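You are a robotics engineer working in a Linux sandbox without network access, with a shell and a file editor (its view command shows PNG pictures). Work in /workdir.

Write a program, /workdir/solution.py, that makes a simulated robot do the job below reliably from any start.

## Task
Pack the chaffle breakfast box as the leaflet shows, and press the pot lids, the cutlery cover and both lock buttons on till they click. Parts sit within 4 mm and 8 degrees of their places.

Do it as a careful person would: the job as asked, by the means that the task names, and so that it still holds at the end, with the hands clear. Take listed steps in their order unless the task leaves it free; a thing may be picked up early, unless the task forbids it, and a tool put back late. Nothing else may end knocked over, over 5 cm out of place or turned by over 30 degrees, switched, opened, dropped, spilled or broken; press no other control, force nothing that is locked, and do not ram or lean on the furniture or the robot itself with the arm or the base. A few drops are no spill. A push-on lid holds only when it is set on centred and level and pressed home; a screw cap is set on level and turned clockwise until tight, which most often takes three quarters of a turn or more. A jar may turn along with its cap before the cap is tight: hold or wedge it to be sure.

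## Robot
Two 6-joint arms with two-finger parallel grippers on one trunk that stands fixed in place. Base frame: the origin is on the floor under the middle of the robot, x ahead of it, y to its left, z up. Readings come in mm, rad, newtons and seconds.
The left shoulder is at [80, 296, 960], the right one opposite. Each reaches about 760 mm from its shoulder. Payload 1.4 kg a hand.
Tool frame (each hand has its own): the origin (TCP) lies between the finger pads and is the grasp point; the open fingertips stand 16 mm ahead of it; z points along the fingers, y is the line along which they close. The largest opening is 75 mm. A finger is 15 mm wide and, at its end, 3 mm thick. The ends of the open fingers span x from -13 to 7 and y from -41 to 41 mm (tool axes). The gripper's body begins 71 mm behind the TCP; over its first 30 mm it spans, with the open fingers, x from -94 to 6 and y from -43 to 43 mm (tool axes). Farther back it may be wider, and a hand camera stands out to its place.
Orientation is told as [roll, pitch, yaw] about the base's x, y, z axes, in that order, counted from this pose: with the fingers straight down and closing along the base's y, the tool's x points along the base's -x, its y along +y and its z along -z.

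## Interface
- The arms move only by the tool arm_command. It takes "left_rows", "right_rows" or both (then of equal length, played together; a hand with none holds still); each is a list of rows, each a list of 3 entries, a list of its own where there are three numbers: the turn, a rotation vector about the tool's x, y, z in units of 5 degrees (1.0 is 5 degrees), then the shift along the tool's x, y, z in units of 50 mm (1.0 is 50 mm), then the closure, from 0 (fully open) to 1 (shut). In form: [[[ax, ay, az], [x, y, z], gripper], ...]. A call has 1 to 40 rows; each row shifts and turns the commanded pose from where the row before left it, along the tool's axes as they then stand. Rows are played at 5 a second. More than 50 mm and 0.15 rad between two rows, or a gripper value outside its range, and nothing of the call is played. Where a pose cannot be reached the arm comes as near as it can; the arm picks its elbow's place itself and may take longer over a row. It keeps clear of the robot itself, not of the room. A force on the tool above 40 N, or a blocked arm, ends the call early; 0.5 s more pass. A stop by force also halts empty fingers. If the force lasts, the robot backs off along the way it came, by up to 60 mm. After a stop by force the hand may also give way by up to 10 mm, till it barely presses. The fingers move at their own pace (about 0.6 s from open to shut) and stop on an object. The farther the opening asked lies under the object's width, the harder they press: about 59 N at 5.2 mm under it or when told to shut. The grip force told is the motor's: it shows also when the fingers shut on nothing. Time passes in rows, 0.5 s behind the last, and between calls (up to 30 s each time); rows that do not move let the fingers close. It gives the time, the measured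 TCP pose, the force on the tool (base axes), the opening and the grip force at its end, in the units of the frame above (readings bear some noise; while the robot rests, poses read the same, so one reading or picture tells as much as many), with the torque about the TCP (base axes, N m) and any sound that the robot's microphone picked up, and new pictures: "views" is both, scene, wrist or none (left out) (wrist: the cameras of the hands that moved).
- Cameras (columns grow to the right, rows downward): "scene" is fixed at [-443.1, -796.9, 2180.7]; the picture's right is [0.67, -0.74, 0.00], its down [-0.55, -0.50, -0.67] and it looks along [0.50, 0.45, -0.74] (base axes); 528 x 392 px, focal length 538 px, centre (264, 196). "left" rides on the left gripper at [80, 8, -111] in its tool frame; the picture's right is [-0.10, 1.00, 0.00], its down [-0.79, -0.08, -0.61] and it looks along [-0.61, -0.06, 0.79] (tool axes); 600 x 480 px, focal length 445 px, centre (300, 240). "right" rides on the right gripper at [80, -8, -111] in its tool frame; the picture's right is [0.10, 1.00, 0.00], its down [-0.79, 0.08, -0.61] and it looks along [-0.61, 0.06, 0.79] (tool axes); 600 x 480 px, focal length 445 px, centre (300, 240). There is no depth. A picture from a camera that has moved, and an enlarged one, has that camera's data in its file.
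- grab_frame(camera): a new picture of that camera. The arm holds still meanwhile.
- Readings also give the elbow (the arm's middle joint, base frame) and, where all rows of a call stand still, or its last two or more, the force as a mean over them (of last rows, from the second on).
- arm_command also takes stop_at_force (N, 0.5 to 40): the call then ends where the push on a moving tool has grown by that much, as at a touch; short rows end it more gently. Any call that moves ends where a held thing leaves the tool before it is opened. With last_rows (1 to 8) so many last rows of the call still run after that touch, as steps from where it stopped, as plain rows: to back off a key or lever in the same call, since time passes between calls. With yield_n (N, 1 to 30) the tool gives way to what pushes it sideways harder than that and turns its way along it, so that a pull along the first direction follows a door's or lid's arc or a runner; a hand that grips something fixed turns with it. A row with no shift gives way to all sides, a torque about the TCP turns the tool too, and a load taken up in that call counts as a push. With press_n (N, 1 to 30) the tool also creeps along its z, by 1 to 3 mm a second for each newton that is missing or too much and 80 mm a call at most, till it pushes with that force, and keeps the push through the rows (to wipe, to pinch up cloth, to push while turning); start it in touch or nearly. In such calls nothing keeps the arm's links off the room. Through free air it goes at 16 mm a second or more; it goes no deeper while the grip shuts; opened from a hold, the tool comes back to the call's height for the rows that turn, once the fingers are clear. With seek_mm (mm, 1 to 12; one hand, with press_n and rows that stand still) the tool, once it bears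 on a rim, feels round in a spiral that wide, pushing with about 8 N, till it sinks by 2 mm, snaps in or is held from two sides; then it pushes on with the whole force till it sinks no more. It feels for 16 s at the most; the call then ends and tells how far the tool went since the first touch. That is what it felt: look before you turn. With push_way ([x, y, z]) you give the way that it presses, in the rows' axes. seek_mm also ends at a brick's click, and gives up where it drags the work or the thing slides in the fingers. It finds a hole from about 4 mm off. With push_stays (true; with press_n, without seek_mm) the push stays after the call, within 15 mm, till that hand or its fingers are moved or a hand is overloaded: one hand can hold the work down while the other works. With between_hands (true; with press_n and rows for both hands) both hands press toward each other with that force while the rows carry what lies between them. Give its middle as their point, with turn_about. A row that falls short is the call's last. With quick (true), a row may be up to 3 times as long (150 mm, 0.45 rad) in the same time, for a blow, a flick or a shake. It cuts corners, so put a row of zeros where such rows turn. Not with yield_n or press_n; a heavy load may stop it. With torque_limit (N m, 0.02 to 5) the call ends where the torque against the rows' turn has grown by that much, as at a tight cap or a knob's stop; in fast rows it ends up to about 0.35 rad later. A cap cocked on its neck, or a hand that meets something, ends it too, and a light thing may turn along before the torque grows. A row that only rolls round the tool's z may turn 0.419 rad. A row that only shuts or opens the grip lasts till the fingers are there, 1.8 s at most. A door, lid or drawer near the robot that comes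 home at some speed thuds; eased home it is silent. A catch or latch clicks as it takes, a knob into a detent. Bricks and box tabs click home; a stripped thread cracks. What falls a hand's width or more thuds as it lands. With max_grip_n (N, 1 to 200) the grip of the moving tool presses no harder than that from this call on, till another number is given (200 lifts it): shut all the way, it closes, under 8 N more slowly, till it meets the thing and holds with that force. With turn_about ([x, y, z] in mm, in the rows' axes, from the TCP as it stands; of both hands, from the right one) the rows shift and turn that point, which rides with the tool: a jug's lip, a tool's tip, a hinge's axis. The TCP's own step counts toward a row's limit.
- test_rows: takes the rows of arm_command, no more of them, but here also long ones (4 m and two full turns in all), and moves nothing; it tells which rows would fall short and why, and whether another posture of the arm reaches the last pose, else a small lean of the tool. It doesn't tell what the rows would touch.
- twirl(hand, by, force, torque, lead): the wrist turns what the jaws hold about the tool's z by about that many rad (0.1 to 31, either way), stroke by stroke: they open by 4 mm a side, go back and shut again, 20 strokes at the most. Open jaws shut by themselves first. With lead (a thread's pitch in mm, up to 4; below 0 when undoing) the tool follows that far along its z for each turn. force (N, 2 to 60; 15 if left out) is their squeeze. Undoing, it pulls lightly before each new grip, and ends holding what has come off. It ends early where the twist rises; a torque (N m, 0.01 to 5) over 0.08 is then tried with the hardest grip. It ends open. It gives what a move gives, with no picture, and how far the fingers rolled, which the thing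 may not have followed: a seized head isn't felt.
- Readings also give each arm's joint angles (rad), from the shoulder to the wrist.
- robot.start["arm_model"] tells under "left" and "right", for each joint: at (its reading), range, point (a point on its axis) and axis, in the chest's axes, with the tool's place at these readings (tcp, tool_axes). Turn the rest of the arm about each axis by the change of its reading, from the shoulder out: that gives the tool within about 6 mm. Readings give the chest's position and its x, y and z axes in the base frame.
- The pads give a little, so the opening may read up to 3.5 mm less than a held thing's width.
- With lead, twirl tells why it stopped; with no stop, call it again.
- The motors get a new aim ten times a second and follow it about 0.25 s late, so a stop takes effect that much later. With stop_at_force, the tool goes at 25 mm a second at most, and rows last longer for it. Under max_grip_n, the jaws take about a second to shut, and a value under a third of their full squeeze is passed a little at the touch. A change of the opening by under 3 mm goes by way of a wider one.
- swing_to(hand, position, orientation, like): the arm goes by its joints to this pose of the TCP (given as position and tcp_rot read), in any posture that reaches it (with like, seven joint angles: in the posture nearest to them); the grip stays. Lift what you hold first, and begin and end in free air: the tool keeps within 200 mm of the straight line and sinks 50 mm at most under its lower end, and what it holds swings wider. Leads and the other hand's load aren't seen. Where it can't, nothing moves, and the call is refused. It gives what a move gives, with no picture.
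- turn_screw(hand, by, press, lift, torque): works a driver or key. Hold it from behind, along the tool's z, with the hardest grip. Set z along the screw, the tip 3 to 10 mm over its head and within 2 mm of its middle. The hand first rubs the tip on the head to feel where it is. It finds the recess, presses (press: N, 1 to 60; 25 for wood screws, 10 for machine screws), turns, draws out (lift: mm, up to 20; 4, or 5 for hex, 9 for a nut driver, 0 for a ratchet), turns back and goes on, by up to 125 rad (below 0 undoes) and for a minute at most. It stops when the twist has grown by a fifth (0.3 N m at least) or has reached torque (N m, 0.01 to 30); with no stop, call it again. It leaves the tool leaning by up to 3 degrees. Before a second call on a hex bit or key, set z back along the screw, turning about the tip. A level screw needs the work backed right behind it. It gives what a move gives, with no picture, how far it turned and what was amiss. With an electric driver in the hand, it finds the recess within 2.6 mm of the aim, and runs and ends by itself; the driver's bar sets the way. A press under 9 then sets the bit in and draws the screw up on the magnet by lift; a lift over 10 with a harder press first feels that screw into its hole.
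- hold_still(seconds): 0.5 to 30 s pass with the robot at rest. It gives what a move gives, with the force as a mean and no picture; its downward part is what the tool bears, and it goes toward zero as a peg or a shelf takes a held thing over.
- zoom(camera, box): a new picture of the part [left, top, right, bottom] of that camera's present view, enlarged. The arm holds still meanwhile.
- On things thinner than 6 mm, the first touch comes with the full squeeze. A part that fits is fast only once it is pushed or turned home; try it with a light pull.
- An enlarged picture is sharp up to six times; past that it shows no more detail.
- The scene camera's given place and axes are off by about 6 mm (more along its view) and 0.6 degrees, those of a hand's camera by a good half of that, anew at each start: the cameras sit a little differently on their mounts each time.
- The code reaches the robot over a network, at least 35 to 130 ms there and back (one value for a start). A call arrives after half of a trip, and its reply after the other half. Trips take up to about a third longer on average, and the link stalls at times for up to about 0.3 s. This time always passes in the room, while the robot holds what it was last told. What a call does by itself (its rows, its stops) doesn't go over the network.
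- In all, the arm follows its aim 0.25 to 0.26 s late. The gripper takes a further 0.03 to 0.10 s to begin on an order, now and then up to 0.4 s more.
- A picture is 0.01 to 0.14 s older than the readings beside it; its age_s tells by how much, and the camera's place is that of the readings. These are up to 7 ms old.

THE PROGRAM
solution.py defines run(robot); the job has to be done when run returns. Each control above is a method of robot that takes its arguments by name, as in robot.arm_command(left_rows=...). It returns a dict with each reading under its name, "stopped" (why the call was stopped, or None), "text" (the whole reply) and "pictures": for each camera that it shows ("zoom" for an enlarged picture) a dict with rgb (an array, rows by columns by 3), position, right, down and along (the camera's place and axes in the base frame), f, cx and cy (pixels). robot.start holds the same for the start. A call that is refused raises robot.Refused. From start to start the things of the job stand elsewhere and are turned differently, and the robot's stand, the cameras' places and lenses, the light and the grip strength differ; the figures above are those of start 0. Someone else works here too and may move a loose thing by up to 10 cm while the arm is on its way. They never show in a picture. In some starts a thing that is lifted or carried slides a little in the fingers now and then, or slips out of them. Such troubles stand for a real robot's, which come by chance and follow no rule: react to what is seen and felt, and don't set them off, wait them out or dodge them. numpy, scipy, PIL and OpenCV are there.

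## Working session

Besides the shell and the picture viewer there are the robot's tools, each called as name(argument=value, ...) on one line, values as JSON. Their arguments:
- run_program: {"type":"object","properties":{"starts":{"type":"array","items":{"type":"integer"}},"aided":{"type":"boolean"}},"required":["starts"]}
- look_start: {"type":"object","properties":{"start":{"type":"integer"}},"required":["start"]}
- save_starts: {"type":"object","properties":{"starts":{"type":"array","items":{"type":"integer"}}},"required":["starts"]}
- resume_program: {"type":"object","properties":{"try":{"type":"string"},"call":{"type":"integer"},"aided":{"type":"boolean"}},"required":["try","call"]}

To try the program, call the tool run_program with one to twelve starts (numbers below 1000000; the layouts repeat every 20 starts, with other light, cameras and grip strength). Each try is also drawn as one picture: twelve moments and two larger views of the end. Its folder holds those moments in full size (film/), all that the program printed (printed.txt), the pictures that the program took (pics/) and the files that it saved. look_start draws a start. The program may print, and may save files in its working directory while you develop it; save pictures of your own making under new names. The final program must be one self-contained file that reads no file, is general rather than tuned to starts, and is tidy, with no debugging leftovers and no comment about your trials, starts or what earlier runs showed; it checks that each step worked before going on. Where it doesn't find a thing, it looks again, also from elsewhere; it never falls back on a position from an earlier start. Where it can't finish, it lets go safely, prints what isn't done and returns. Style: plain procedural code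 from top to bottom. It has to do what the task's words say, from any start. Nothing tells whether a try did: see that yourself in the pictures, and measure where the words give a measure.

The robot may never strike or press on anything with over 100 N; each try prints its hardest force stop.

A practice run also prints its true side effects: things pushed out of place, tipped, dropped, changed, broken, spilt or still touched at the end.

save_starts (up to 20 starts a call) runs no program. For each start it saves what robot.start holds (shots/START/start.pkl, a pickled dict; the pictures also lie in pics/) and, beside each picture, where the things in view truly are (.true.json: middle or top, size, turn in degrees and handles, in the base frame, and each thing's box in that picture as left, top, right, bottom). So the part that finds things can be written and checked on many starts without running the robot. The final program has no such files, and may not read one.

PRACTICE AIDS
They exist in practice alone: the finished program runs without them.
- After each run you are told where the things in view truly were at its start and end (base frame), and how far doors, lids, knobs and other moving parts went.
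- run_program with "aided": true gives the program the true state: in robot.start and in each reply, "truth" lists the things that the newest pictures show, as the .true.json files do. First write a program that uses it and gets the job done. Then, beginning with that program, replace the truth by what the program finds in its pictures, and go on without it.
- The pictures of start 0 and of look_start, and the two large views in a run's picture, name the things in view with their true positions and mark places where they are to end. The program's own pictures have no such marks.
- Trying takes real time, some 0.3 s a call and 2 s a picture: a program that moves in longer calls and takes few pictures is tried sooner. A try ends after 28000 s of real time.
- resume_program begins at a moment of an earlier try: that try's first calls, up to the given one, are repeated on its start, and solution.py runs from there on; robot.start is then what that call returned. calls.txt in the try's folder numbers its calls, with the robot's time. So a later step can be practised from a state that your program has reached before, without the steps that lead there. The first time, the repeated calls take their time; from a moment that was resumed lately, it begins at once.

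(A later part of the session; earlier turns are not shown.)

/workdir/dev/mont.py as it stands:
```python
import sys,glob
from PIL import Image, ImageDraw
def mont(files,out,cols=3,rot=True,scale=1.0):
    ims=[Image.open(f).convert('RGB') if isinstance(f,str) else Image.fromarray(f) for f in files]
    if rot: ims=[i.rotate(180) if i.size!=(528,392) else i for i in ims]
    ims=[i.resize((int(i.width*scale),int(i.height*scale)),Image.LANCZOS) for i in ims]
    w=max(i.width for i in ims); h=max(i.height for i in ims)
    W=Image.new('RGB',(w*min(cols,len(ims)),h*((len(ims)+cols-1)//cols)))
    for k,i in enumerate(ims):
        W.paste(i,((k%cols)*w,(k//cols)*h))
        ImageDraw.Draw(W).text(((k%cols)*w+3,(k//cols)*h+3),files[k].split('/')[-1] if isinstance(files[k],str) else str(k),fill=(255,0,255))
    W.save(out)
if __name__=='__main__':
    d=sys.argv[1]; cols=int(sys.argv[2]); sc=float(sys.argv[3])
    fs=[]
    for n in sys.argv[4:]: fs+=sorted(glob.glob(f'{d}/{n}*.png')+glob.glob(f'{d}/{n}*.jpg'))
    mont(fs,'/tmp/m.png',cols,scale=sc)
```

```bash
cd /workdir; cat src/k_job.py
```

```text
# ---------------------------------------------------------------- the job

# The leaflet's steps in their order: the part, what it goes on, and its seat there.
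STEPS = ([('long divider', 'box', shift(z=FLOOR) @ about(2, np.pi / 2))]
         + [('short divider', 'box', shift(x, y, FLOOR)) for x, y in zip((-55, 55), DIVIDER_ROWS)]
         + [('sausage', 'box', shift(55.2, y, FLOOR + 0.2)) for y in SAUSAGE_ROWS[::-1]]
         + [('ice pack', 'box', shift(-55.2, 66.2, FLOOR))]
         + [('chaffle', 'box', shift(-55.2, y, FLOOR)) for y in CHAFFLE_ROWS]
         + [(pot, 'box', shift(x, RING_ROW, FLOOR)) for pot, x in zip(('syrup pot', 'cheese pot'), RINGS)]
         + [('pot lid', pot, shift(z=29)) for pot in ('syrup pot', 'cheese pot')]
         + [('lid', 'box', shift(z=RIM))]
         + [('button', 'box', shift(x, 0, RIM + 4.9)) for x in PINS]
         + [('fork', 'lid', shift(0, 11.8, 4.2)), ('spoon', 'lid', shift(0, -11.8, 4.2)), ('cover', 'lid', shift(z=7.3))])
FLAT = ('dividers', 'lid', 'ice pack', 'rack', 'cover', 'board', 'cheese pot', 'syrup pot', 'fork', 'spoon', 'pot lid', 'button')
LEAST = [1.]
FIXED = ('rack', 'board', 'stand')


def lacking(name):
    return max(sum(step[0] == name for step in STEPS), 1) - sum(part['kind'] == name for part in PARTS)


def take_stock():
    """Looks over the table and finds all that is on it."""
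    y, PARTS[1:] = WORLD['box']['pose'][1, 3], []
    views = survey((260, y - 520), (830, y + 600))
    map_table(views)
    low, high = table_corners()
    for names, flat in ((FLAT, True), (('ice pack', 'chaffle', 'sausage'), False)):
        for name in filter(lacking, names):
            PARTS.extend(dict(kind=name, pose=pose, hand=None) for pose in find(name, views, low - 40, high + 40, lacking(name), flat))
        if flat:
            recalibrate(views, list(PARTS))
    for stand in [part for part in PARTS if part['kind'] == 'dividers']:
        stand.update(kind='stand', place=stand['pose'])
        PARTS.extend(dict(kind=name, pose=stand['pose'] @ pose, hand=None, on=stand) for name, pose in IN_STAND)
    for part in PARTS:
        i, j = cells(apply(part['pose'], KINDS[part['kind']]['cloud']))
        if WORLD['fixtures'][i, j].max() > TABLE + 20:
            WORLD['fixtures'][:i.max() + 40, j.min() - 10:j.max() + 10] = TABLE
    for name, _, _ in STEPS:
        if lacking(name):
            PARTS.append(dict(kind=name, pose=None, hand=None))
            look_for(PARTS[-1])


def choose_pick(part, task):
    """The hand and the grip for picking a part up, if any: one that can set it down too, or else pass it on."""
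    name, maps, options = part['kind'], relief(), []
    taken = {hand: leavings(hand, name, task) for hand in SIDE}
    for hand in hands_for(part['pose']):
        grips = picks(hand, part, maps)
        if len(grips['mark']):
            options.append((top_mark(grips) - 20, hand, grips))
            if len(taken[hand]['mark']) and grips['sound'][0]:
                both = improved(hand, name, varied(grips, 250), [taking(part, maps), task])
                options.append((top_mark(both), hand, both))
    for mark, hand, grips in list(options):
        hope = mark + 20 + top_mark(taken[OTHER[hand]]) - 8
        if 'leave' not in grips and grips['sound'][:1].any() and hope > max(option[0] for option in options) and KINDS[name]['size'][0] > 60:
            plan = plan_handover(hand, name, grips, taken[OTHER[hand]], maps)
            if plan:
                options.append((plan['mark'] - 9.5, hand, plan['given']))
    if not options:
        return None, None
    _, hand, grips = max(options, key=lambda option: (option[2]['sound'][:1].any(), option[0]))
    return hand, some_of(grips, [0])


def park(part, hands):
    """Stands a held part on the table, within reach of one of the hands."""
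    task = parking(part, relief(), hands)
    way = way_down(part, task)
    if not len(way['mark']):
        raise Setback(f'there is no way to set the {part["kind"]} down')
    set_down(part, task, way['leave'])


def change_grip(part, task, direct):
    """Passes a held part on, or stands it on the table, if that makes for a better grip; tells whether it did."""
    hand, name, maps = part['hand'], part['kind'], relief()
    taken, large = leavings(OTHER[hand], name, task), KINDS[name]['size'][0] > 60
    if large and top_mark(taken) - 7.5 > top_mark(direct):
        plan = plan_handover(hand, name, in_hand(part), taken, maps)
        if plan and plan['taken']['mark'][0] - 7.5 > top_mark(direct):
            hand_over(part, plan)
            return True
    if len(direct['mark']):
        return False
    if 'divider' in name or part['which'] and name != 'lid':
        grips = best_of(square_grips(name, 1500))
        plan = plan_handover(hand, name, in_hand(part), some_of(grips, grips['which'] == 0), maps)
        if plan:
            hand_over(part, plan)
            return True
    park(part, [hand if top_mark(leavings(hand, name, task)) > top_mark(taken) else OTHER[hand]])
    return True


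def recover(trouble):
    """Gets the hands clear after a setback and finds what has been lost."""
    print('trying again, because', trouble)
    for hand, arm in ARMS.items():
        update_held()
        part, arm['sag'] = arm['part'], 0.3 * arm['sag']
        if part and not feels(hand, part['width']):
            part['lost'] = True
            let_go(hand, 15)
        elif part and part.pop('astray', False):
            park(part, [hand])
            part['lost'] = True
        if headroom(hand, true_joints(hand)[None], relief())[0] < 0:
            rise(hand, 20)
    for hand, arm in sorted(ARMS.items(), key=lambda item: bool(item[1]['part'])):
        if any(part.get('lost') for part in PARTS) if arm['part'] else arm_gap(hand, true_joints(hand)) < 60:
            stand_aside(hand)
    for part in PARTS:
        if part is WORLD['box'] and part['pose'] is None:
            return
        if part.get('lost') or part['pose'] is None:
            look_for(part)
            part['lost'] = False


def persist(action, *arguments, tries=10):
    """Does an action, and tries it anew after each setback."""
    trouble = None
    for _ in range(tries):
        try:
            if trouble:
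                recover(trouble)
            return action(*arguments)
        except TROUBLES as setback:
            trouble = setback
    raise trouble


def take_up(part, task_for):
    """Picks a part up with a task in mind; a far one is first drawn near enough for a good grip."""
    while True:
        hand, grips = choose_pick(part, task_for(relief([part])))
        stand, sound = lowest(part), bool(hand) and grips['sound'][0]
        far = min(norm((centre_of(part) - shoulder(h))[:2]) for h in SIDE) > 510
        if sound or part.get('fetches', 0) >= (4 if stand['kind'] == 'stand' else 9):
            break
        if stand['kind'] == 'stand':
            fetch(part)
        elif far and stand is part and (not hand or top_mark(grips) < LEAST[0]):
            draw_near(part)
        else:
            break
        part['fetches'] = part.get('fetches', 0) + 1
    if not hand:
        part['lost'] = True
        raise Setback(f'no hand can get hold of the {part["kind"]}')
    if sound and stand['kind'] == 'stand' and len(riders(stand)) == 1 and overturn(stand, 27):
        turn_back(hand, part)
    else:
        grab(hand, part, grips)
        lift_out(hand, part, sound)


def deliver(part, task_for, base=None):
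    """Takes a part to where a task wants it, changing the grip on the way if need be; returns the hand that left it."""
    for _ in range(4):
        if not part['hand']:
            take_up(part, task_for)
        hand, task = part['hand'], task_for(relief())
        way = way_down(part, task)
        if top_mark(way) > 2.5 or not change_grip(part, task, way):
            set_down(part, task, way['leave'], base)
            return hand
    raise Setback(f'no grip serves for the {part["kind"]}')


def box_goal():
    """Where the box is within easy reach with few things in the way, and those things."""
    box, others = WORLD['box']['pose'], [part for part in standing() if lowest(part) is not WORLD['box']]
    dx, dy = (v.ravel() for v in np.meshgrid(np.arange(0., -200, -5), np.arange(-100., 101, 10)))
    corners = apply(shift(dx, dy) @ box, panel(-55, 55, -65, 65, 0))[..., :2]
    far = np.min([norm(corners - shoulder(hand)[:2]) for hand in SIDE], 0).max(1)
    costs = (np.maximum(far - 500, 0) / 18) ** 2 + np.hypot(dx, dy) / 300 + (3 if riders(WORLD['box']) else 0.3) * (np.hypot(dx, dy) > 0)
    costs += np.maximum(400 - box[0, 3] - dx, 0) / 50 * (dx < 0)
    costs[box[0, 3] + dx - 105 < table_corners()[0][0]] = np.inf
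    waiting = [part for part in others if not part.get('done')]
    for name, on, seat in STEPS:
        for part in [part for part in waiting if part['kind'] == name and on == 'box'][:1]:
            waiting = [other for other in waiting if other is not part]
            reaches = {hand: norm((centre_of(part) - shoulder(hand))[:2]) for hand in SIDE}
            hands = [hand for hand in SIDE if reaches[hand] <= max(580, min(reaches.values()))]
            far = np.min([norm(((shift(dx, dy) @ box @ seat)[:, :3, 3] - shoulder(hand))[:, :2]) for hand in hands], 0)
            costs += np.clip((far - 550) / 60, 0, 1) * (2 if 'divider' in name else 0.8)
    shares, in_way = np.linspace(0.2, 1, 5)[:, None], []
    for part in others:
        points = apply(part['pose'], KINDS[part['kind']]['cloud'])
        local = abs(apply(inverse(shift(dx * shares, dy * shares) @ box), points)[..., :2]) - [111 + 24 * (points[:, 2].max() > TABLE + 48), 83]
        gaps = local.max(-1).min(-1)
        in_way.append((gaps.min(0) < min(6, gaps[:, dx ** 2 + dy ** 2 == 0].min() - 1)) | (gaps[-1] < (6 if part['kind'] in FIXED else 15)))
        costs += in_way[-1] * (100 if part['kind'] in FIXED or 'divider' in part['kind'] else 1 + KINDS[part['kind']]['size'][0] / 150)
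    k = costs.argmin()
    return shift(dx[k], dy[k]) @ box, [part for part, hit in zip(others, in_way) if hit[k] and part['kind'] not in FIXED]


def drag_box(goal):
    """Draws the box over the table by its wall."""
    box, maps, options = WORLD['box'], relief(), []
    move = shift(*(goal - box['pose'])[:2, 3], 0)
    for hand in [hand for hand in SIDE if not ARMS[hand]['part']]:
        grips = picks(hand, box, maps)
        ease = comfort(hand, move @ box['pose'] @ grips['tool'])
        options.append((hand, best_of({**grips, 'mark': np.where(ease > 0.2, grips['mark'] + ease, -np.inf)}, 1)))
    hand, grips = max(options, key=lambda option: top_mark(option[1]))
    if not len(grips['mark']):
        raise Setback('no hand can get hold of the box')
    grab(hand, box, grips)
    drag(hand, move @ tool_pose(hand), box, move @ box['pose'])
    last_look(hand, box, tool_pose(hand) @ shift(z=HOVER), relief())


def bring_box_near():
    """Draws the box to where the arms reach into all of it, having put aside what is in the way."""
    box = WORLD['box']
    goal, in_way = box_goal()
    if riders(box):
        box['place'] = box['pose']
    if norm((goal - box['pose'])[:2, 3]) > 8:
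        lane = [solid(np.vstack([apply(pose, block(-135, 135, -95, 95, 0, RIM)) for pose in (box['pose'], goal)]))]
        for part in [arm['part'] for arm in ARMS.values() if arm['part'] and in_way] + in_way:
            deliver(part, lambda maps: parking(part, maps, list(SIDE), lane))
        drag_box(goal)
    box['place'] = box['pose']


def seat_error(part, pose):
    """How far (mm) and by what angle (degrees) a part is off its seat; of cutlery, the roll is not judged."""
    shape = KINDS[part['kind']]
    turns = unscrew(inverse(pose) @ part['pose'] @ shape['alike'])[:, 3:] * [part['kind'] not in RELEASE, 1, 1]
    return centre_of(part) - apply(pose, [shape['middle']])[0], norm(turns).min() / DEG


def in_seat(part, pose):
    """Whether a part sits well enough. The ice pack has play between its walls, and no room for fingers."""
    miss, angle = seat_error(part, pose)
    return norm(miss[:2]) < (5.5 if part['kind'] in SNUG else 3.6) and miss[2] < 3 and angle < 7


def check_seat(hand, part, seat):
    """Looks from both hands whether a part that has just been let go sits as it should, or has caught on something."""
    views, prior, pose = look_at_both(hand, part, [true_joints(hand)]), resting(part, 3, 4, 0.6), part['pose']
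    seated, lean = fit_widely(part, views, prior, pose)[2], min(14 / KINDS[part['kind']]['size'][0], 0.17)
    if seated < 0.75:
        loose = resting(part, 3, 4, 10)
        fits = [fit_part(part, views, loose, start=pose @ shift(z=z) @ about(1, k * lean)) for z, k in ((0, 0), (7, 0), (7, 1), (7, -1))]
        pose, _, support, count, _ = max(fits, key=lambda fit: fit[2] * min(fit[3], 40))
        if support > max(seated + 0.1, 0.5) and count > 25:
            follow(part, pose)
            prior = loose
    if observe(views, bearers(part['on']) + [(part, prior)])[1][-1] < 0.35:
        part.update(lost=True, on=None)
        raise Setback(f'the {part["kind"]} is not in its seat')
    if not in_seat(part, part['on']['pose'] @ seat):
        raise Setback(f'the {part["kind"]} sits askew')


def pack(part, base, seat):
    """Puts a part into its seat, unless it has just been found there, and presses it home if it is to click."""
    name = part['kind']
    if part.pop('found', False) and not part['hand'] and in_seat(part, base['pose'] @ seat):
        part.update(on=base, seat=seat)
    else:
        hand = deliver(part, lambda maps: seating(part, base['pose'] @ seat, maps), base)
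        if name not in PRESSED or not part['clicked']:
            check_seat(hand, part, seat)
    if name in PRESSED and not part.get('clicked') and not press_home(part):
        part['presses'] = part.get('presses', 0) + 1
        if part['presses'] < 2 or seat_error(part, base['pose'] @ seat)[0][2] > 1:
            raise Setback(f'the {name} has not clicked')
    part['done'] = True
    for arm in ARMS.values():
        arm['shunned'].clear()


def do_step(name, on, seat):
    """One step of the leaflet, with the part of its kind that is best to be had."""
    box, base = WORLD['box'], next(part for part in PARTS if part['kind'] == on)
    if 'place' not in box or norm((box['pose'] - box['place'])[:2, 3]) > 25:
        bring_box_near()

    def distance(part):
        return min(norm(centre_of(part) - shoulder(hand)) for hand in SIDE) * (-1 if 'divider' in name else 1)
    part = min((part for part in PARTS if part['kind'] == name and not part.get('done')),
               key=lambda part: (not part['hand'], part.get('on') is not base, distance(part)))
    if name == 'lid' and not part['hand'] and part['pose'][1, 0] > 0:
        part['pose'] = part['pose'] @ about(2, np.pi)
    pack(part, base, seat)


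def make_ready():
    """Finds the box, calibrates both arms on it and takes stock of the table."""
    persist(find_box)
    for hand in ('right', 'left'):
        persist(calibrate_arm, hand)
        persist(travel, hand, home(hand))
    persist(take_stock, tries=3)


def make_safe():
    """Sets down what the hands hold and takes them clear of the table."""
    for hand, arm in ARMS.items():
        with contextlib.suppress(*TROUBLES):
            if arm['part']:
                persist(park, arm['part'], [hand], tries=2)
        with contextlib.suppress(*TROUBLES):
            grip(hand, max(arm['opening'], 30))
            arm['part'] = None
            if headroom(hand, true_joints(hand)[None], relief())[0] < 0:
                rise(hand, 20)
            travel(hand, home(hand))


def run(robot):
    left = list(STEPS)
    try:
        begin(robot)
        make_ready()
        while left:
            persist(do_step, *left[0])
            left.pop(0)
    except TROUBLES as trouble:
        print('stopped, because', trouble)
    make_safe()
    print('not in place: ' + ', '.join(step[0] for step in left) if left else 'the box is packed')
```

```bash
cd /workdir; cat src/g_finding.py; cat runs/029_start59/log.txt | cut -c1-200 | tail -30
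```

```text
# ---------------------------------------------------------------- finding the parts

def centre_of(part):
    return apply(part['pose'], [KINDS[part['kind']]['middle']])[0]


def sees(view, points):
    """Whether points lie in the free part of the picture."""
    X = apply(inverse(view['pose']), points)
    return lookup(view['free'], pixels(view, X) + 1) * (X[..., 2] > 50) * (X[..., 2] < 750)


def votes(views, colour, low, size, z, step):
    """A map of a level at height z: for each cell, the share of the views that show the colour there."""
    share, count = 0, 0.3
    for view in views:
        M = (inverse(view['pose']) @ shift(low[0], low[1], z))[:3, [1, 0, 3]] * [step, step, 1]
        depth = M[2, 0] * np.arange(size[1]) + M[2, 1] * np.arange(size[0])[:, None] + M[2, 2]
        M[:2] = M[:2] * view['f'] + np.outer(view['centre'], M[2])
        seen, shown = (cv2.warpPerspective(image, M, (int(size[1]), int(size[0])), flags=cv2.WARP_INVERSE_MAP)
                       for image in (view['free'][1:-1, 1:-1], colour_map(view, colour)))
        seen = seen * ((depth > 50) & (depth < 750))
        share, count = share + seen * shown, count + seen
    return (share / count).astype(np.float32)


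def seeds(shape, views, low, high, count, flat):
    """For each patch of a part's colour on which the views agree, the poses at which its footprints match it."""
    step, (colour, level) = 3., shape['sign']
    size, rests, best, poses = ((np.array(high) - low) / step).astype(int), shape['rests'][:1 if flat else None], [], []
    for rest in rests:
        corners = apply(rest, shape['hull'])
        share = votes(views, colour, low, size, TABLE + level * corners[:, 2].max() + 3 * (not flat), step)
        half = int(norm(corners[:, :2]).max() / step) + 6
        for yaw in np.arange(0, 1 if len(shape['alike']) == 72 else 180, 10) * DEG:
            foot = cv2.convexHull((apply(about(2, yaw), corners)[:, 1::-1] / step + half).round().astype(np.int32))
            foot = cv2.fillConvexPoly(np.zeros((2 * half + 1,) * 2, np.float32), foot, 1)
            around = cv2.dilate(foot, np.ones((11, 11))) - cv2.dilate(foot, np.ones((3, 3)))
            best.append(cv2.filter2D(share, -1, foot / foot.sum() - around / around.sum(), borderType=cv2.BORDER_CONSTANT))
            poses.append(about(2, yaw) @ rest)
    points = np.stack(np.indices(size), -1) * step + low
    which = np.reshape(best, (len(rests), -1, *size)).argmax(1) + np.arange(0, len(best), len(best) // len(rests))[:, None, None]
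    best, found = np.max(best, 0) * WORLD['table'][cells(points)], []
    while len(found) < count and best.max() > 0.12:
        i = np.unravel_index(best.argmax(), size)
        found.append(shift(*points[i], TABLE) @ np.array(poses)[which[:, i[0], i[1]]])
        best[norm(points - points[i]) < 0.2 * shape['size'][0] + 14] = 0
    return found


def best_views(views, point, count=5):
    """The nearest views that show a point."""
    around = point + 12 * directions(-1, 1)
    shown = [v for v in views if sees(v, around).mean() > 0.6]
    return sorted(shown, key=lambda v: norm(v['pose'][:3, 3] - point))[:count]


def in_front(view, point, others):
    """The solids of the parts that may hide a point."""
    eye = view['pose'][:3, 3]
    return solids_of([p for p in others if norm((centre_of(p) - eye)[:2]) < norm((point - eye)[:2]) and centre_of(p)[2] > TABLE + 13])


def near(point, others, distance=260):
    return [p for p in others if norm(centre_of(p) - point) < distance]


def at_rest(shape, pose):
    """The nearest pose in which the part rests on the table."""
    poses = (pose @ shape['alike'])[:, None] @ inverse(shape['rests'])
    i, k = np.unravel_index((poses[..., 2, 2] - 1e-6 * np.arange(len(poses))[:, None]).argmax(), poses.shape[:2])
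    x, y, _ = apply(pose, [shape['middle']])[0]
    rest = about(2, heading(poses[i, k])) @ shape['rests'][k]
    return shift(x, y, TABLE) @ shift(*-apply(rest, [shape['middle']])[0] * [1, 1, 0]) @ rest


def prior_at(pose, point, frame, *sigmas):
    """A prior for a pose, with spreads along the axes of a frame and turns about a point of the part."""
    axes = frame.copy()
    axes[:3, 3] = apply(pose, [point])[0]
    change = adjoint(inverse(axes) @ pose)
    return change.T @ weights(*sigmas) @ change


def dropped(shape, pose, others):
    """Where a part comes to rest on the table or on the low things that may bear it, and whether they do."""
    rest = at_rest(shape, pose)
    middle, body = apply(rest, [shape['middle']])[0], apply(rest, shape['cloud'])
    body = np.vstack([body, (body + middle) / 2 * [1, 1, 0] + [0, 0, TABLE]]) if body[:, 2].max() > TABLE + 30 else body
    ground = np.full(len(body), TABLE)
    for other in others:
        if other['kind'] in BEARERS:
            base, local = KINDS[other['kind']]['solids'][0][1].max(0), apply(inverse(other['pose']), body)
            ground = np.where((abs(local[:, :2]) < base[:2]).all(1), other['pose'][2, 3] + base[2], ground)
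    if ground.max() < TABLE + 2:
        return rest, False
    along, tilts = about(2, heading(rest)), np.arange(-16, 17, 2) * DEG
    across = tilts if body[:, 2].max() < TABLE + 15 else np.zeros(1)
    leans = (along @ about(0, across)[:, None] @ about(1, tilts) @ inverse(along)).reshape(-1, 4, 4)
    heights = (ground - apply(leans, body - middle)[..., 2]).max(1)
    return shift(*middle[:2], heights.min()) @ leans[heights.argmin()] @ shift(*-middle) @ rest, True


def fit_flat(shape, pose, views, others, give=0.3):
    prior = prior_at(pose, shape['middle'], np.eye(4), 8, 8, give, give, give, 8)
    return track(shape, pose, views, prior, (8, 6, 4, 3, 2, 2), solids_of(others))


def fit_loose(shape, pose, views, others):
    """Tracks a part that lies about, as resting on what is under it unless the pictures speak against that."""
    free = track(shape, pose, views, prior_at(pose, shape['middle'], np.eye(4), 8, 8, 4, 5, 5, 8), (7, 5, 4, 3, 2, 2), solids_of(others))
    middle = apply(free[0], [shape['middle']])[0]
    sight = np.mean([unit(view['pose'][:3, 3] - middle) for view in views], 0)
    rest = free[0]
    for _ in range(2):
        rest, borne = dropped(shape, rest, others)
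        rest = shift(*(middle + sight / sight[2] * (apply(rest, [shape['middle']])[0, 2] - middle[2]) - apply(rest, [shape['middle']])[0])) @ rest
    resting = fit_flat(shape, rest, views, others, 2.5 if borne else 0.3)
    sunk = apply(free[0], shape['hull'])[:, 2].min() < TABLE - 2
    return resting if sunk or resting[2] > free[2] - 0.1 else free


def fit_at(shape, seed, views, others, flat):
    """The best fit of a part near a pose, and a mark up to 1 for how well it agrees with the views."""
    middle = apply(seed, [shape['middle']])[0]
    views, others = best_views(views, middle), near(middle, others)
    if not views:
        return None, 0.
    maps = [hunting_maps(view, shape, in_front(view, middle, others)) for view in views]
    size = shape['size'][0]
    n = 300 if size > 50 else 60
    x, y = middle[:2, None] + RANDOM.normal(size=(2, n)) * (3 + 0.02 * size)
    lift = RANDOM.uniform(-12, 10, n).clip(0) * (not flat)
    yaw = RANDOM.normal(size=n) * RANDOM.choice([0.05, 0.15, 0.8], n) + RANDOM.choice([0, np.pi], n)
    poses = shift(x, y, middle[2] + lift) @ about(2, yaw) @ shift(*-middle) @ seed
    spread = adjoint(shift(*shape['middle'])) * [2 + 0.04 * size, 2.5, 2.5, 0.07, 0.05, 0.06]
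    poses, scores = hunt(shape, poses, views, maps, spread[:, [0, 1, 5]] if flat else spread, rounds=4, keep=6 if size > 50 else 3)
    if scores[0] < 0.12 * len(views):
        return None, 0.
    tries = [poses[0]] + ([poses[0] @ about(2, np.pi)] if len(shape['alike']) == 1 else [])
    fits = [(fit_flat if flat else fit_loose)(shape, pose, views, others) for pose in tries]
    pose, _, support, count, _ = max(fits, key=lambda fit: fit[2])
    filled = sum(overlap(view, m, shape, pose[None])[0] for view, m in zip(views, maps)) / (len(views) + 0.3)
    return pose, (support * count / (count + 10) + filled / 0.7) / 2


def clashes(shape, pose, others):
    """Whether a part at this pose would be inside another."""
    core = apply(pose, shape['middle'] + 0.5 * (shape['cloud'] - shape['middle']))
    return any(((core @ planes[:, :3].T + planes[:, 3]).max(1) < 1.5).mean() > 0.3 for planes, _ in solids_of(others))


def find(name, views, low, high, wanted=1, flat=False):
    """The poses of up to so many parts of a kind that are not yet known, the surest first."""
    shape, others, fits, found = KINDS[name], standing(), [], []
    for seed in seeds(shape, views, low, high, 2 * wanted + 5, flat):
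        sure = [part for part, mark in fits if mark > 0.62]
        if len(sure) < wanted and not clashes(shape, shift(z=9 * (not flat)) @ seed[0], others + sure):
            pose, mark = max((fit_at(shape, pose, views, others + sure, flat) for pose in seed), key=lambda fit: fit[1])
            if mark > 0.4 and not clashes(shape, pose, others + sure):
                fits.append((dict(kind=name, pose=pose), mark))
    for part, mark in sorted(fits, key=lambda fit: -fit[1]):
        if len(found) < wanted and not clashes(shape, part['pose'], found):
            found.append(part)
    return [part['pose'] for part in found]


def recalibrate(views, things):
    """Adds the sightings of things that stand flat on the table to the calibration."""
    first = len(SPOTS)
    SPOTS.extend(thing['pose'] for thing in things)
    for view in views:
        fits = {}
        for k, thing in enumerate(things):
            if sees(view, apply(thing['pose'], KINDS[thing['kind']]['hull'])).mean() > 0.45:
                others = [p for p in near(centre_of(thing), standing([thing]), 200)]
                fit = track(KINDS[thing['kind']], thing['pose'], alone(view), weights(3, 3, 3, 0.6, 0.6, 1.5), (7, 4, 3, 2), solids_of(others))
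                if fit[2] > 0.6 and fit[3] > 20:
                    fits[first + k] = fit
        note_sightings(view, fits)
    calibrate(5)
    for thing, pose in zip(things, SPOTS[first:]):
        thing['pose'] = pose
    for view in views:
        pose_view(view)


def patches(mask, opened=1, closed=1):
    """The connected patches of a mask, the largest first."""
    mask = cv2.morphologyEx(mask.astype(np.uint8), cv2.MORPH_CLOSE, np.ones((closed, closed)))
    _, labels, stats, _ = cv2.connectedComponentsWithStats(cv2.morphologyEx(mask, cv2.MORPH_OPEN, np.ones((opened, opened))))
    return [labels == 1 + k for k in np.argsort(-stats[1:, 4])[:12]]


def map_table(views):
    """Marks how far the table reaches, and how high the leaflet and the surroundings may be."""
    step, box = 4, WORLD['box']['pose'][:2, 3]
    bare, pale = (votes(views, colour, ORIGIN + step / 2, np.array(MAP_SIZE) // step, TABLE, step) for colour in ('table', 'white'))
    x, y = np.indices(bare.shape) * step + ORIGIN[:, None, None] + step / 2
    top = patches(bare > 0.45, opened=3, closed=7)[0]
    (front, back), (right, left) = (np.percentile(v[top], (0.3, 99.7)) for v in (x, y))
    table = (x > front) & (x < back) & (y > right) & (y < left)
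    heights = np.maximum(np.clip(0.8 * np.maximum(y - left - 15, right - 15 - y), 0, 110), np.clip(8 * (x - back - 5), 0, 300))
    for leaflet in patches(table & (pale > 0.3) & (bare < 0.15) & (x > box[0] + 130), opened=5, closed=15)[:1]:
        across = np.flatnonzero(leaflet.sum(0) > 0.4 * leaflet.sum(0).max())
        foot = np.percentile([x[(bare[:, k] > 0.5) & (x[:, k] < back - 80), k].max(initial=front) for k in across], 80)
        across = across[bare[abs(x[:, 0] - foot - 26) < 18][:, across].mean(0) < 0.4]
        across = max(np.split(across, np.flatnonzero(np.diff(across) > 8) + 1), key=len)
        beside = np.maximum(y[0, across[0]] - y, y - y[0, across[-1]]) if len(across) else np.inf
        heights = np.maximum(heights, np.where((x > foot + 8) & (beside < 4), np.minimum(1.4 * (x - foot), 300), 0))
    WORLD['table'], WORLD['fixtures'] = (np.kron(v, np.ones((step, step))).astype(kind) for v, kind in ((table, bool), (TABLE + heights, np.float32)))
 372.9 c213 p102   find_anyhow -> pot lid []
 412.4 c235 p113   find_anyhow -> pot lid []
 412.4 c235 p113 Traceback (most recent call last):
  File "/workdir/dev/drv.py", line 129, in far
    if robot: prepare(robot)
              ~~~~~~~^^^^^^^
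  File "/workdir/dev/drv.py", line 105, in prepare
    core.begin(robot); WORLD['tag']='cal'; core.make_ready(); WORLD['tag']='work'; checkpoint(0)
                                           ~~~~~~~~~~~~~~~^^
  File "/workdir/dev/core.py", line 2829, in make_ready
    persist(take_stock, tries=3)
    ~~~~~~~^^^^^^^^^^^^^^^^^^^^^
  File "/workdir/dev/core.py", line 2660, in persist
    raise trouble
  File "/workdir/dev/core.py", line 2656, in persist
    recover(trouble)
    ~~~~~~~^^^^^^^^^
  File "/workdir/dev/drv.py", line 27, in g
    try: r=f(*a,**k)
           ~^^^^^^^^
  File "/workdir/dev/core.py", line 2646, in recover
    look_for(part)
    ~~~~~~~~^^^^^^
  File "/workdir/dev/drv.py", line 27, in g
    try: r=f(*a,**k)
           ~^^^^^^^^
  File "/workdir/dev/core.py", line 2037, in look_for
    raise Setback(f'the {name} is not to be seen')
core.Setback: the pot lid is not to be seen
```

```bash
cd /workdir; head -30 runs/029_start59/log.txt | cut -c1-200; ls runs/029_start59 runs/029_start59/pics | head -40; cat dev/u.py
```

```text
   5.2 c4 p0 find_box
  49.3 c30 p13 find_box -> [570. -75. 740.]
 177.4 c102 p47 look_for pot lid
 224.3 c124 p58  find_anyhow -> pot lid []
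 269.3 c149 p70  find_anyhow -> pot lid []
 269.3 c149 p70 recover !!! the pot lid is not to be seen [75.3, 74.9]
 269.3 c149 p70  look_for pot lid
 301.4 c169 p80   find_anyhow -> pot lid []
 336.7 c191 p91   find_anyhow -> pot lid []
 336.7 c191 p91 recover !!! the pot lid is not to be seen [75.3, 74.9]
 336.7 c191 p91  look_for pot lid
 372.9 c213 p102   find_anyhow -> pot lid []
 412.4 c235 p113   find_anyhow -> pot lid []
 412.4 c235 p113 Traceback (most recent call last):
  File "/workdir/dev/drv.py", line 129, in far
    if robot: prepare(robot)
              ~~~~~~~^^^^^^^
  File "/workdir/dev/drv.py", line 105, in prepare
    core.begin(robot); WORLD['tag']='cal'; core.make_ready(); WORLD['tag']='work'; checkpoint(0)
                                           ~~~~~~~~~~~~~~~^^
  File "/workdir/dev/core.py", line 2829, in make_ready
    persist(take_stock, tries=3)
    ~~~~~~~^^^^^^^^^^^^^^^^^^^^^
  File "/workdir/dev/core.py", line 2660, in persist
    raise trouble
  File "/workdir/dev/core.py", line 2656, in persist
    recover(trouble)
    ~~~~~~~^^^^^^^^^
  File "/workdir/dev/drv.py", line 27, in g
    try: r=f(*a,**k)
runs/029_start59:
calls.txt
film
film.png
log.txt
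pics
printed.txt
sends.pkl
solution.py
views.pkl

runs/029_start59/pics:
000_left.json
000_left.png
000_right.json
000_right.png
000_scene.json
000_scene.png
007_right.json
007_right.png
010_right.json
010_right.png
012_left.json
012_left.png
015_right.json
015_right.png
017_right.json
017_right.png
020_left.json
020_left.png
022_right.json
022_right.png
025_right.json
025_right.png
027_left.json
027_left.png
030_right.json
030_right.png
032_right.json
032_right.png
import os; os.environ['OMP_NUM_THREADS']='1'; os.environ['OPENBLAS_NUM_THREADS']='1'
import core
from core import *
import pickle,time
from mont import mont
cv2.setNumThreads(1)
np.set_printoptions(precision=2, suppress=True, linewidth=200)
def reset():
    SPOTS.clear(); ARMS.clear(); SIGHTINGS.clear(); PARTS.clear(); WORLD.clear()
    for h in SIDE: ARMS[h]=dict(slack=np.zeros(6),errors=ERROR_MEANS.copy(),casts=[],sag=np.zeros(6),closure=0.,part=None); set_errors(h,ERROR_MEANS.copy())
    WORLD.update(heard=0,box=dict(kind='box',pose=None,hand=None))
def rgb_of(view): return view['rgb'] if 'rgb' in view else np.clip((view['soft']/512)**2-4,0,255).astype(np.uint8)
def draw(view,items,s=1.,im=None,blockers=()):
    if im is None: im=cv2.resize(rgb_of(view),None,fx=s,fy=s,interpolation=cv2.INTER_CUBIC)
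    for shape,pose,*col in items:
        P=outline(view,pose,shape,list(blockers),3)
        for p in linearised(view,pose,P)[0]: cv2.circle(im,tuple(int(round(a)) for a in ((p+.5)*s-.5)*16),10,col[0] if col else (255,0,255),-1,cv2.LINE_AA,4)
    return im
LOG=[]
def log(*a):
    with open('log.txt','a') as f: print('%6.1f #%d'%(WORLD.get('t') or 0,len(LOG)),*a,file=f)
def record(keep=True):
    """log every picture (png) with arm states and truth"""
    orig=core.make_view; oread=core.read
    def rd(reply):
        if 'truth' in reply: WORLD['truth']=reply['truth']
        WORLD['t']=reply.get('t',WORLD.get('t'))
        return oread(reply)
    def mv(hand,pic):
        v=orig(hand,pic); v['n']=len(LOG)
        e=dict(hand=hand,f=pic['f'],cx=pic['cx'],cy=pic['cy'],png=cv2.imencode('.png',pic['rgb'],[cv2.IMWRITE_PNG_COMPRESSION,1])[1],states=v['states'],truth=WORLD.get('truth'),tag=WORLD.get('tag'),t=WORLD.get('t'))
        LOG.append(None)
        with open('views.pkl','ab') as f: pickle.dump(e,f)
        return v
    core.make_view=mv; core.read=rd
def entries(d):
    out=[]
    with open(d+'/views.pkl','rb') as f:
        while True:
            try: out.append(pickle.load(f))
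            except EOFError: return out
def view_of(e):
    for h,(q,sl,o) in e['states'].items(): ARMS[h].update(q=q,slack=sl,opening=o)
    rgb=cv2.imdecode(e['png'],1); v=core.make_view(e['hand'],dict(rgb=rgb,f=e['f'],cx=e['cx'],cy=e['cy'])); v['rgb']=rgb
    return v
def save_state(name='state.pkl'):
    pickle.dump((ARMS,{k:v for k,v in WORLD.items() if k!='robot'},PARTS,SIGHTINGS,SPOTS),open(name,'wb'))
def load_state(name):
    a,w,p,s,*sp=pickle.load(open(name,'rb')); ARMS.clear(); ARMS.update(a); WORLD.update(w); PARTS[:]=p; SIGHTINGS[:]=s
    for h,a in ARMS.items(): a.setdefault('shunned',[]); set_errors(h,np.r_[a['errors'],np.zeros(35-len(a['errors']))])
    if sp: SPOTS[:]=sp[0]
    else: SPOTS[:]=WORLD.pop('spots'); SIGHTINGS[:]=[(h,q,sl,[(k,seen,spread)]) for h,q,sl,k,seen,spread in s]
def show_cal():
    for h,a in ARMS.items(): e=a['errors']; print(h,sum(s[0]==h for s in SIGHTINGS),e[:3],*np.degrees(e[3:6])[None],*np.degrees(e[6:30]).reshape(-1,6),e[30:])
def residuals():
    R=[]
    for hand,q,slack,things in SIGHTINGS:
        C=camera_model(hand,q,slack)[0]
        for k,seen,spread in things:
            m=inverse(seen)@inverse(C)@SPOTS[k]; a=seen[:3,3]; b=(inverse(C)@SPOTS[k])[:3,3]
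            R.append(np.r_[norm(np.cross(unit(a),b)),unscrew(m)@np.linalg.solve(spread,unscrew(m)),k])
    return np.array(R)
NAMES={'breakfast box':'box','chaffle half':'chaffle','sausage link':'sausage','cream cheese pot':'cheese pot','breakfast box lid':'lid','travel fork':'fork','travel spoon':'spoon','lock button':'button','cutlery cover':'cover'}
def truth_of(E):
    T=[]
    for e in E:
        for t in e['truth'] or []:
            T=[o for o in T if not(o['name']==t['name'] and norm(np.array(o['centre'])-t['centre'])<12)]+[t]
    return T
def truth_poses(T,box=None):
    b=[t for t in T if t['name']=='breakfast box'][-1]
    G=(WORLD['box']['pose'] if box is None else box)@inverse(shift(*b['centre'][:2],740)@about(2,b['yaw']*DEG))
    G=shift(*(apply(G,[b['centre']])[0,:2]-b['centre'][:2]),0)
    return [(NAMES.get(t['name'],t['name']),G@shift(*t['centre'])@about(2,t['yaw']*DEG)@shift(*-KINDS[NAMES.get(t['name'],t['name'])]['middle']),t) for t in T if NAMES.get(t['name'],t['name']) in KINDS]
RUNS=sorted(__import__('glob').glob('/workdir/runs/009_start*')+__import__('glob').glob('/workdir/runs/013_start*'))
def recal(d):
    reset(); load_state(d+'/state.pkl'); E=entries(d); old=list(SIGHTINGS); SIGHTINGS.clear()
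    for e in E:
        m=[s for s in old if s[0]==e['hand'] and norm(s[1]-e['states'][e['hand']][0])<1e-6]
        if m and e['tag'] in('find','cal'):
            v=view_of(e); k,seen,_=m[0][3][0]
            note_sightings(v,{k:track(KINDS['box'],v['pose']@seen,alone(v),weights(10,10,10,2,2,2),(4,3,2,2,2))})
    calibrate(6); WORLD['box']['pose']=SPOTS[-1]; PARTS[:]=[WORLD['box']]; save_state(d+'/state2.pkl')
def crops(V,point,half=60,items=(),colour=None,n=4,size=240):
    out=[]
    for v in best_views(V,np.array(point,float),n):
        X=apply(inverse(v['pose']),[point])[0]; u=pixels(v,X); w=half*v['f']/X[2]; s=size/2/w
        M=np.float32([[s,0,size/2-s*u[0]],[0,s,size/2-s*u[1]]]); im=cv2.warpAffine(rgb_of(v),M,(size,size),flags=cv2.INTER_CUBIC)
        for shape,pose,*col in items:
            P=outline(v,pose,shape,[],5/s)
            for p in linearised(v,pose,P)[0]: cv2.circle(im,tuple(int(round(a)) for a in (M[:,:2]@p+M[:,2])*16),10,col[0] if col else (255,0,255),-1,cv2.LINE_AA,4)
        out.append(im)
        if colour: out.append(cv2.warpAffine(np.dstack([(colour_map(v,colour)*255).astype(np.uint8)]*3),M,(size,size)))
    return out+[np.zeros((size,size,3),np.uint8)]*(n*(1+bool(colour))-len(out))
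```

```bash
cd /workdir; sed -n 1,130p src/e_vision.py
```

```text
# ---------------------------------------------------------------- seeing

def colour_tables():
    a, b, light = np.meshgrid((np.arange(192) - 96) / 48, (np.arange(192) - 120) / 48, 3 + np.arange(16) / 6, indexing='ij')
    hue, strength = (np.arctan2(-b, a) / DEG + 60) % 360 - 60, np.hypot(a, b)

    def within(v, low, high, soft):
        return np.clip(np.minimum(v - low, high - v) / soft + 0.5, 0, 1)
    tables = {name: within(hue, h0, h1, 5) * within(np.log(strength + 0.05), np.log(max(s0 + 0.05, 1e-3)), np.log(s1 + 0.05), 0.2)
              * within(light, l0, 9, 0.3) for name, (h0, h1, s0, s1, l0) in COLOURS.items()}
    for name in ('white', 'pale', 'table'):
        tables[name][(light > 5.4) & (strength < 0.3)] = name != 'table'
    return {name: table.astype(np.float32).ravel() for name, table in tables.items()}


COLOUR_TABLES = colour_tables()


def make_view(hand, picture):
    """A picture with its camera's pose, its colour codes and what of the robot stands in it."""
    arm = ARMS[hand]
    rgb = picture['rgb'].astype(np.float32)
    logs = np.log(cv2.GaussianBlur(rgb, (0, 0), 0.9) + 10)
    a, b, light = logs[..., 0] - logs[..., 1], logs[..., 2] - logs[..., 1], logs @ np.float32([0.33, 0.34, 0.33])
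    cast, chroma = np.array([-0.1, 0.09]), np.stack([a, b], -1)[::4, ::4][abs(light[::4, ::4] - 4.8) < 0.4]
    for _ in range(6):
        table = chroma[norm(chroma - cast) < 0.07]
        cast = table.mean(0) if len(table) > 50 else cast
    if len(table) > 2000 and len(arm['casts']) < 25:
        arm['casts'].append(cast)
    cast = np.median(arm['casts'] or [cast], 0)
    i, j, k = (np.clip(v + 0.5, 0, n - 1).astype(np.int32) for v, n in
               (((a - cast[0]) * 48 + 96, 192), ((b - cast[1]) * 48 + 120, 192), ((light - 3) * 6, 16)))
    view = dict(hand=hand, soft=cv2.GaussianBlur(np.sqrt(rgb + 4) * 512, (0, 0), 0.7).astype(np.int16), codes=(i * 192 + j) * 16 + k,
                f=picture['f'], centre=np.array([picture['cx'], picture['cy']]) - 0.5,
                states={h: (a['q'].copy(), a['slack'].copy(), a['opening']) for h, a in ARMS.items()})
    return pose_view(view)


def spread_at(pose, mm, degrees):
    """The covariance, in the base frame, of shifts and of turns about a pose's origin."""
    return adjoint(pose) @ np.linalg.inv(weights(mm, mm, mm, degrees, degrees, degrees)) @ adjoint(pose).T


def pose_view(view):
    """Sets a view's pose, and the robot in it, by the present calibration."""
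    view['robot'] = []
    for hand, (q, slack, opening) in view['states'].items():
        frames = links(hand, q + error_terms(hand, q, slack) @ ARMS[hand]['errors'][6:30])
        view['robot'] += arm_solids(hand, frames, opening, hand != view['hand'])
        if hand == view['hand']:
            view['pose'] = frames[6] @ mount(hand)
    view['slop'] = spread_at(view['pose'] @ shift(z=150), 0.7, 0.15)
    view['free'] = np.pad(1 - paint(view, view['robot']), 1)
    return view


def take(hand):
    return make_view(hand, read(WORLD['robot'].grab_frame(camera=hand))['pictures'][hand])


def colour_map(view, colour):
    return COLOUR_TABLES[colour][view['codes']]


def lookup(image, u):
    """The values of the pixels nearest to places in an image."""
    rows, columns = image.shape[:2]
    return image[np.clip(u[..., 1] + 0.5, 0, rows - 1).astype(int), np.clip(u[..., 0] + 0.5, 0, columns - 1).astype(int)]


def pixels(view, points):
    """Where points in the camera's frame appear."""
    return points[..., :2] / np.maximum(points[..., 2:], 1) * view['f'] + view['centre']


def paint(view, solids):
    """The mask of the pixels that solids cover."""
    mask = np.zeros(view['codes'].shape, np.uint8)
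    back = inverse(view['pose'])
    for _, corners in solids:
        X = apply(back, corners)
        ahead, behind = X[X[:, 2] >= 20], X[X[:, 2] < 20]
        if len(ahead):
            t = (ahead[:, None, 2:] - 20) / (ahead[:, None, 2:] - behind[:, 2:])
            X = np.vstack([ahead, (ahead[:, None] + t * (behind - ahead[:, None])).reshape(-1, 3)])
            cv2.fillConvexPoly(mask, cv2.convexHull(pixels(view, X).round().astype(np.int32)), 1)
    return mask


def solids_of(parts):
    return [s for p in parts for s in moved(p['pose'], KINDS[p['kind']]['solids'])]


def outline(view, pose, shape, blockers, spacing=5):
    """Visible points of a part's outlines: place on the part, normal in the picture, colour."""
    M = inverse(view['pose']) @ pose
    found = []
    for corners, colour in shape['outlines']:
        X = apply(M, corners)
        if X[:, 2].min() < 15:
            continue
        u = pixels(view, X)
        start = cv2.convexHull(u.astype(np.float32), returnPoints=False)[:, 0]
        end = np.roll(start, -1)
        side = u[end] - u[start]
        length = norm(side) + 1e-9
        done = np.r_[0, np.cumsum(length)]
        s = np.arange(spacing / 2, done[-1], spacing)
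        k = np.searchsorted(done, s) - 1
        t, near, far = (s - done[k]) / length[k], X[start[k], 2], X[end[k], 2]
        t = t * near / (t * near + (1 - t) * far)
        found.append(np.c_[corners[start[k]] + t[:, None] * (corners[end[k]] - corners[start[k]]),
                           side[k, 1] / length[k], -side[k, 0] / length[k],
                           np.full(len(s), list(COLOURS).index(colour) if colour else -1)])
    points = np.vstack(found + [np.zeros((0, 6))])
    X = apply(M, points[:, :3])
    half = np.array(view['codes'].shape[::-1]) / 2
    inside = (abs(pixels(view, X) - half) < half - 5).all(1)
    points, X, eye = points[inside], apply(view['pose'], X[inside]), view['pose'][:3, 3]
    return points[~hidden(X, eye, moved(pose, shape['solids']) + view['robot'] + blockers)]


def linearised(view, pose, points):
    """Where outline points appear, and how they move along their normals when the part moves."""
    M = inverse(view['pose']) @ pose
    X, n = apply(M, points[:, :3]), points[:, 3:5]
    g = (np.c_[n, -(X[:, :2] * n).sum(1) / X[:, 2]] * view['f'] / X[:, 2:]) @ M[:3, :3]
    return pixels(view, X), np.c_[g, np.cross(points[:, :3], g)]
```

```bash
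cd /workdir; python3 -c "
from PIL import Image
im=Image.open('runs/029_start59/pics/000_scene.png'); print(im.size)
im.crop((150,100,450,330)).resize((1200,920),Image.LANCZOS).save('/tmp/m.png')"; grep -n "COLOURS" -A14 src/b_models.py | head -40; grep -n "pot lid" src/b_models.py
```

```text
(528, 392)
5:COLOURS = {      # hue from, to; strength from, to; brightness from
6-    'table': (-360, 720, -1, 0.085, 3.9), 'white': (25, 85, 0.115, 0.38, 4.3), 'green': (92, 130, 0.4, 9, 0),
7-    'teal': (155, 185, 0.3, 9, 0), 'blue': (192, 230, 0.22, 9, 0), 'pale blue': (175, 240, 0.085, 0.33, 4.3),
8-    'yellow': (67, 90, 0.7, 9, 0), 'orange': (39, 66, 0.82, 9, 0), 'golden': (46, 69, 0.66, 1.3, 0),
9-    'brown': (21, 42, 0.42, 0.98, 0), 'red': (-8, 20, 0.55, 9, 0), 'wood': (40, 78, 0.3, 0.8, 0),
10-    'warm': (5, 75, 0.25, 9, 0), 'greenish': (85, 150, 0.12, 9, 0), 'pale': (-360, 720, 0.07, 0.36, 3.8)}
11-
12-
13-def kind(colour, pieces, lines=(), spin=None, flip=True, lying=(), **more):
14-    """A part of convex pieces that stands on its origin; lines are further edges to be seen on it.
15-
16-    It looks alike when turned about its spin axis, and with flip when turned end for end.
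17-    It can also lie rolled over by the angles in lying.
18-    """
19-    hull = np.vstack(pieces)
120:    'pot lid': kind('green', [turned([(22.6, 0), (22.6, 9), (22, 10.7)])], spin=2),
```

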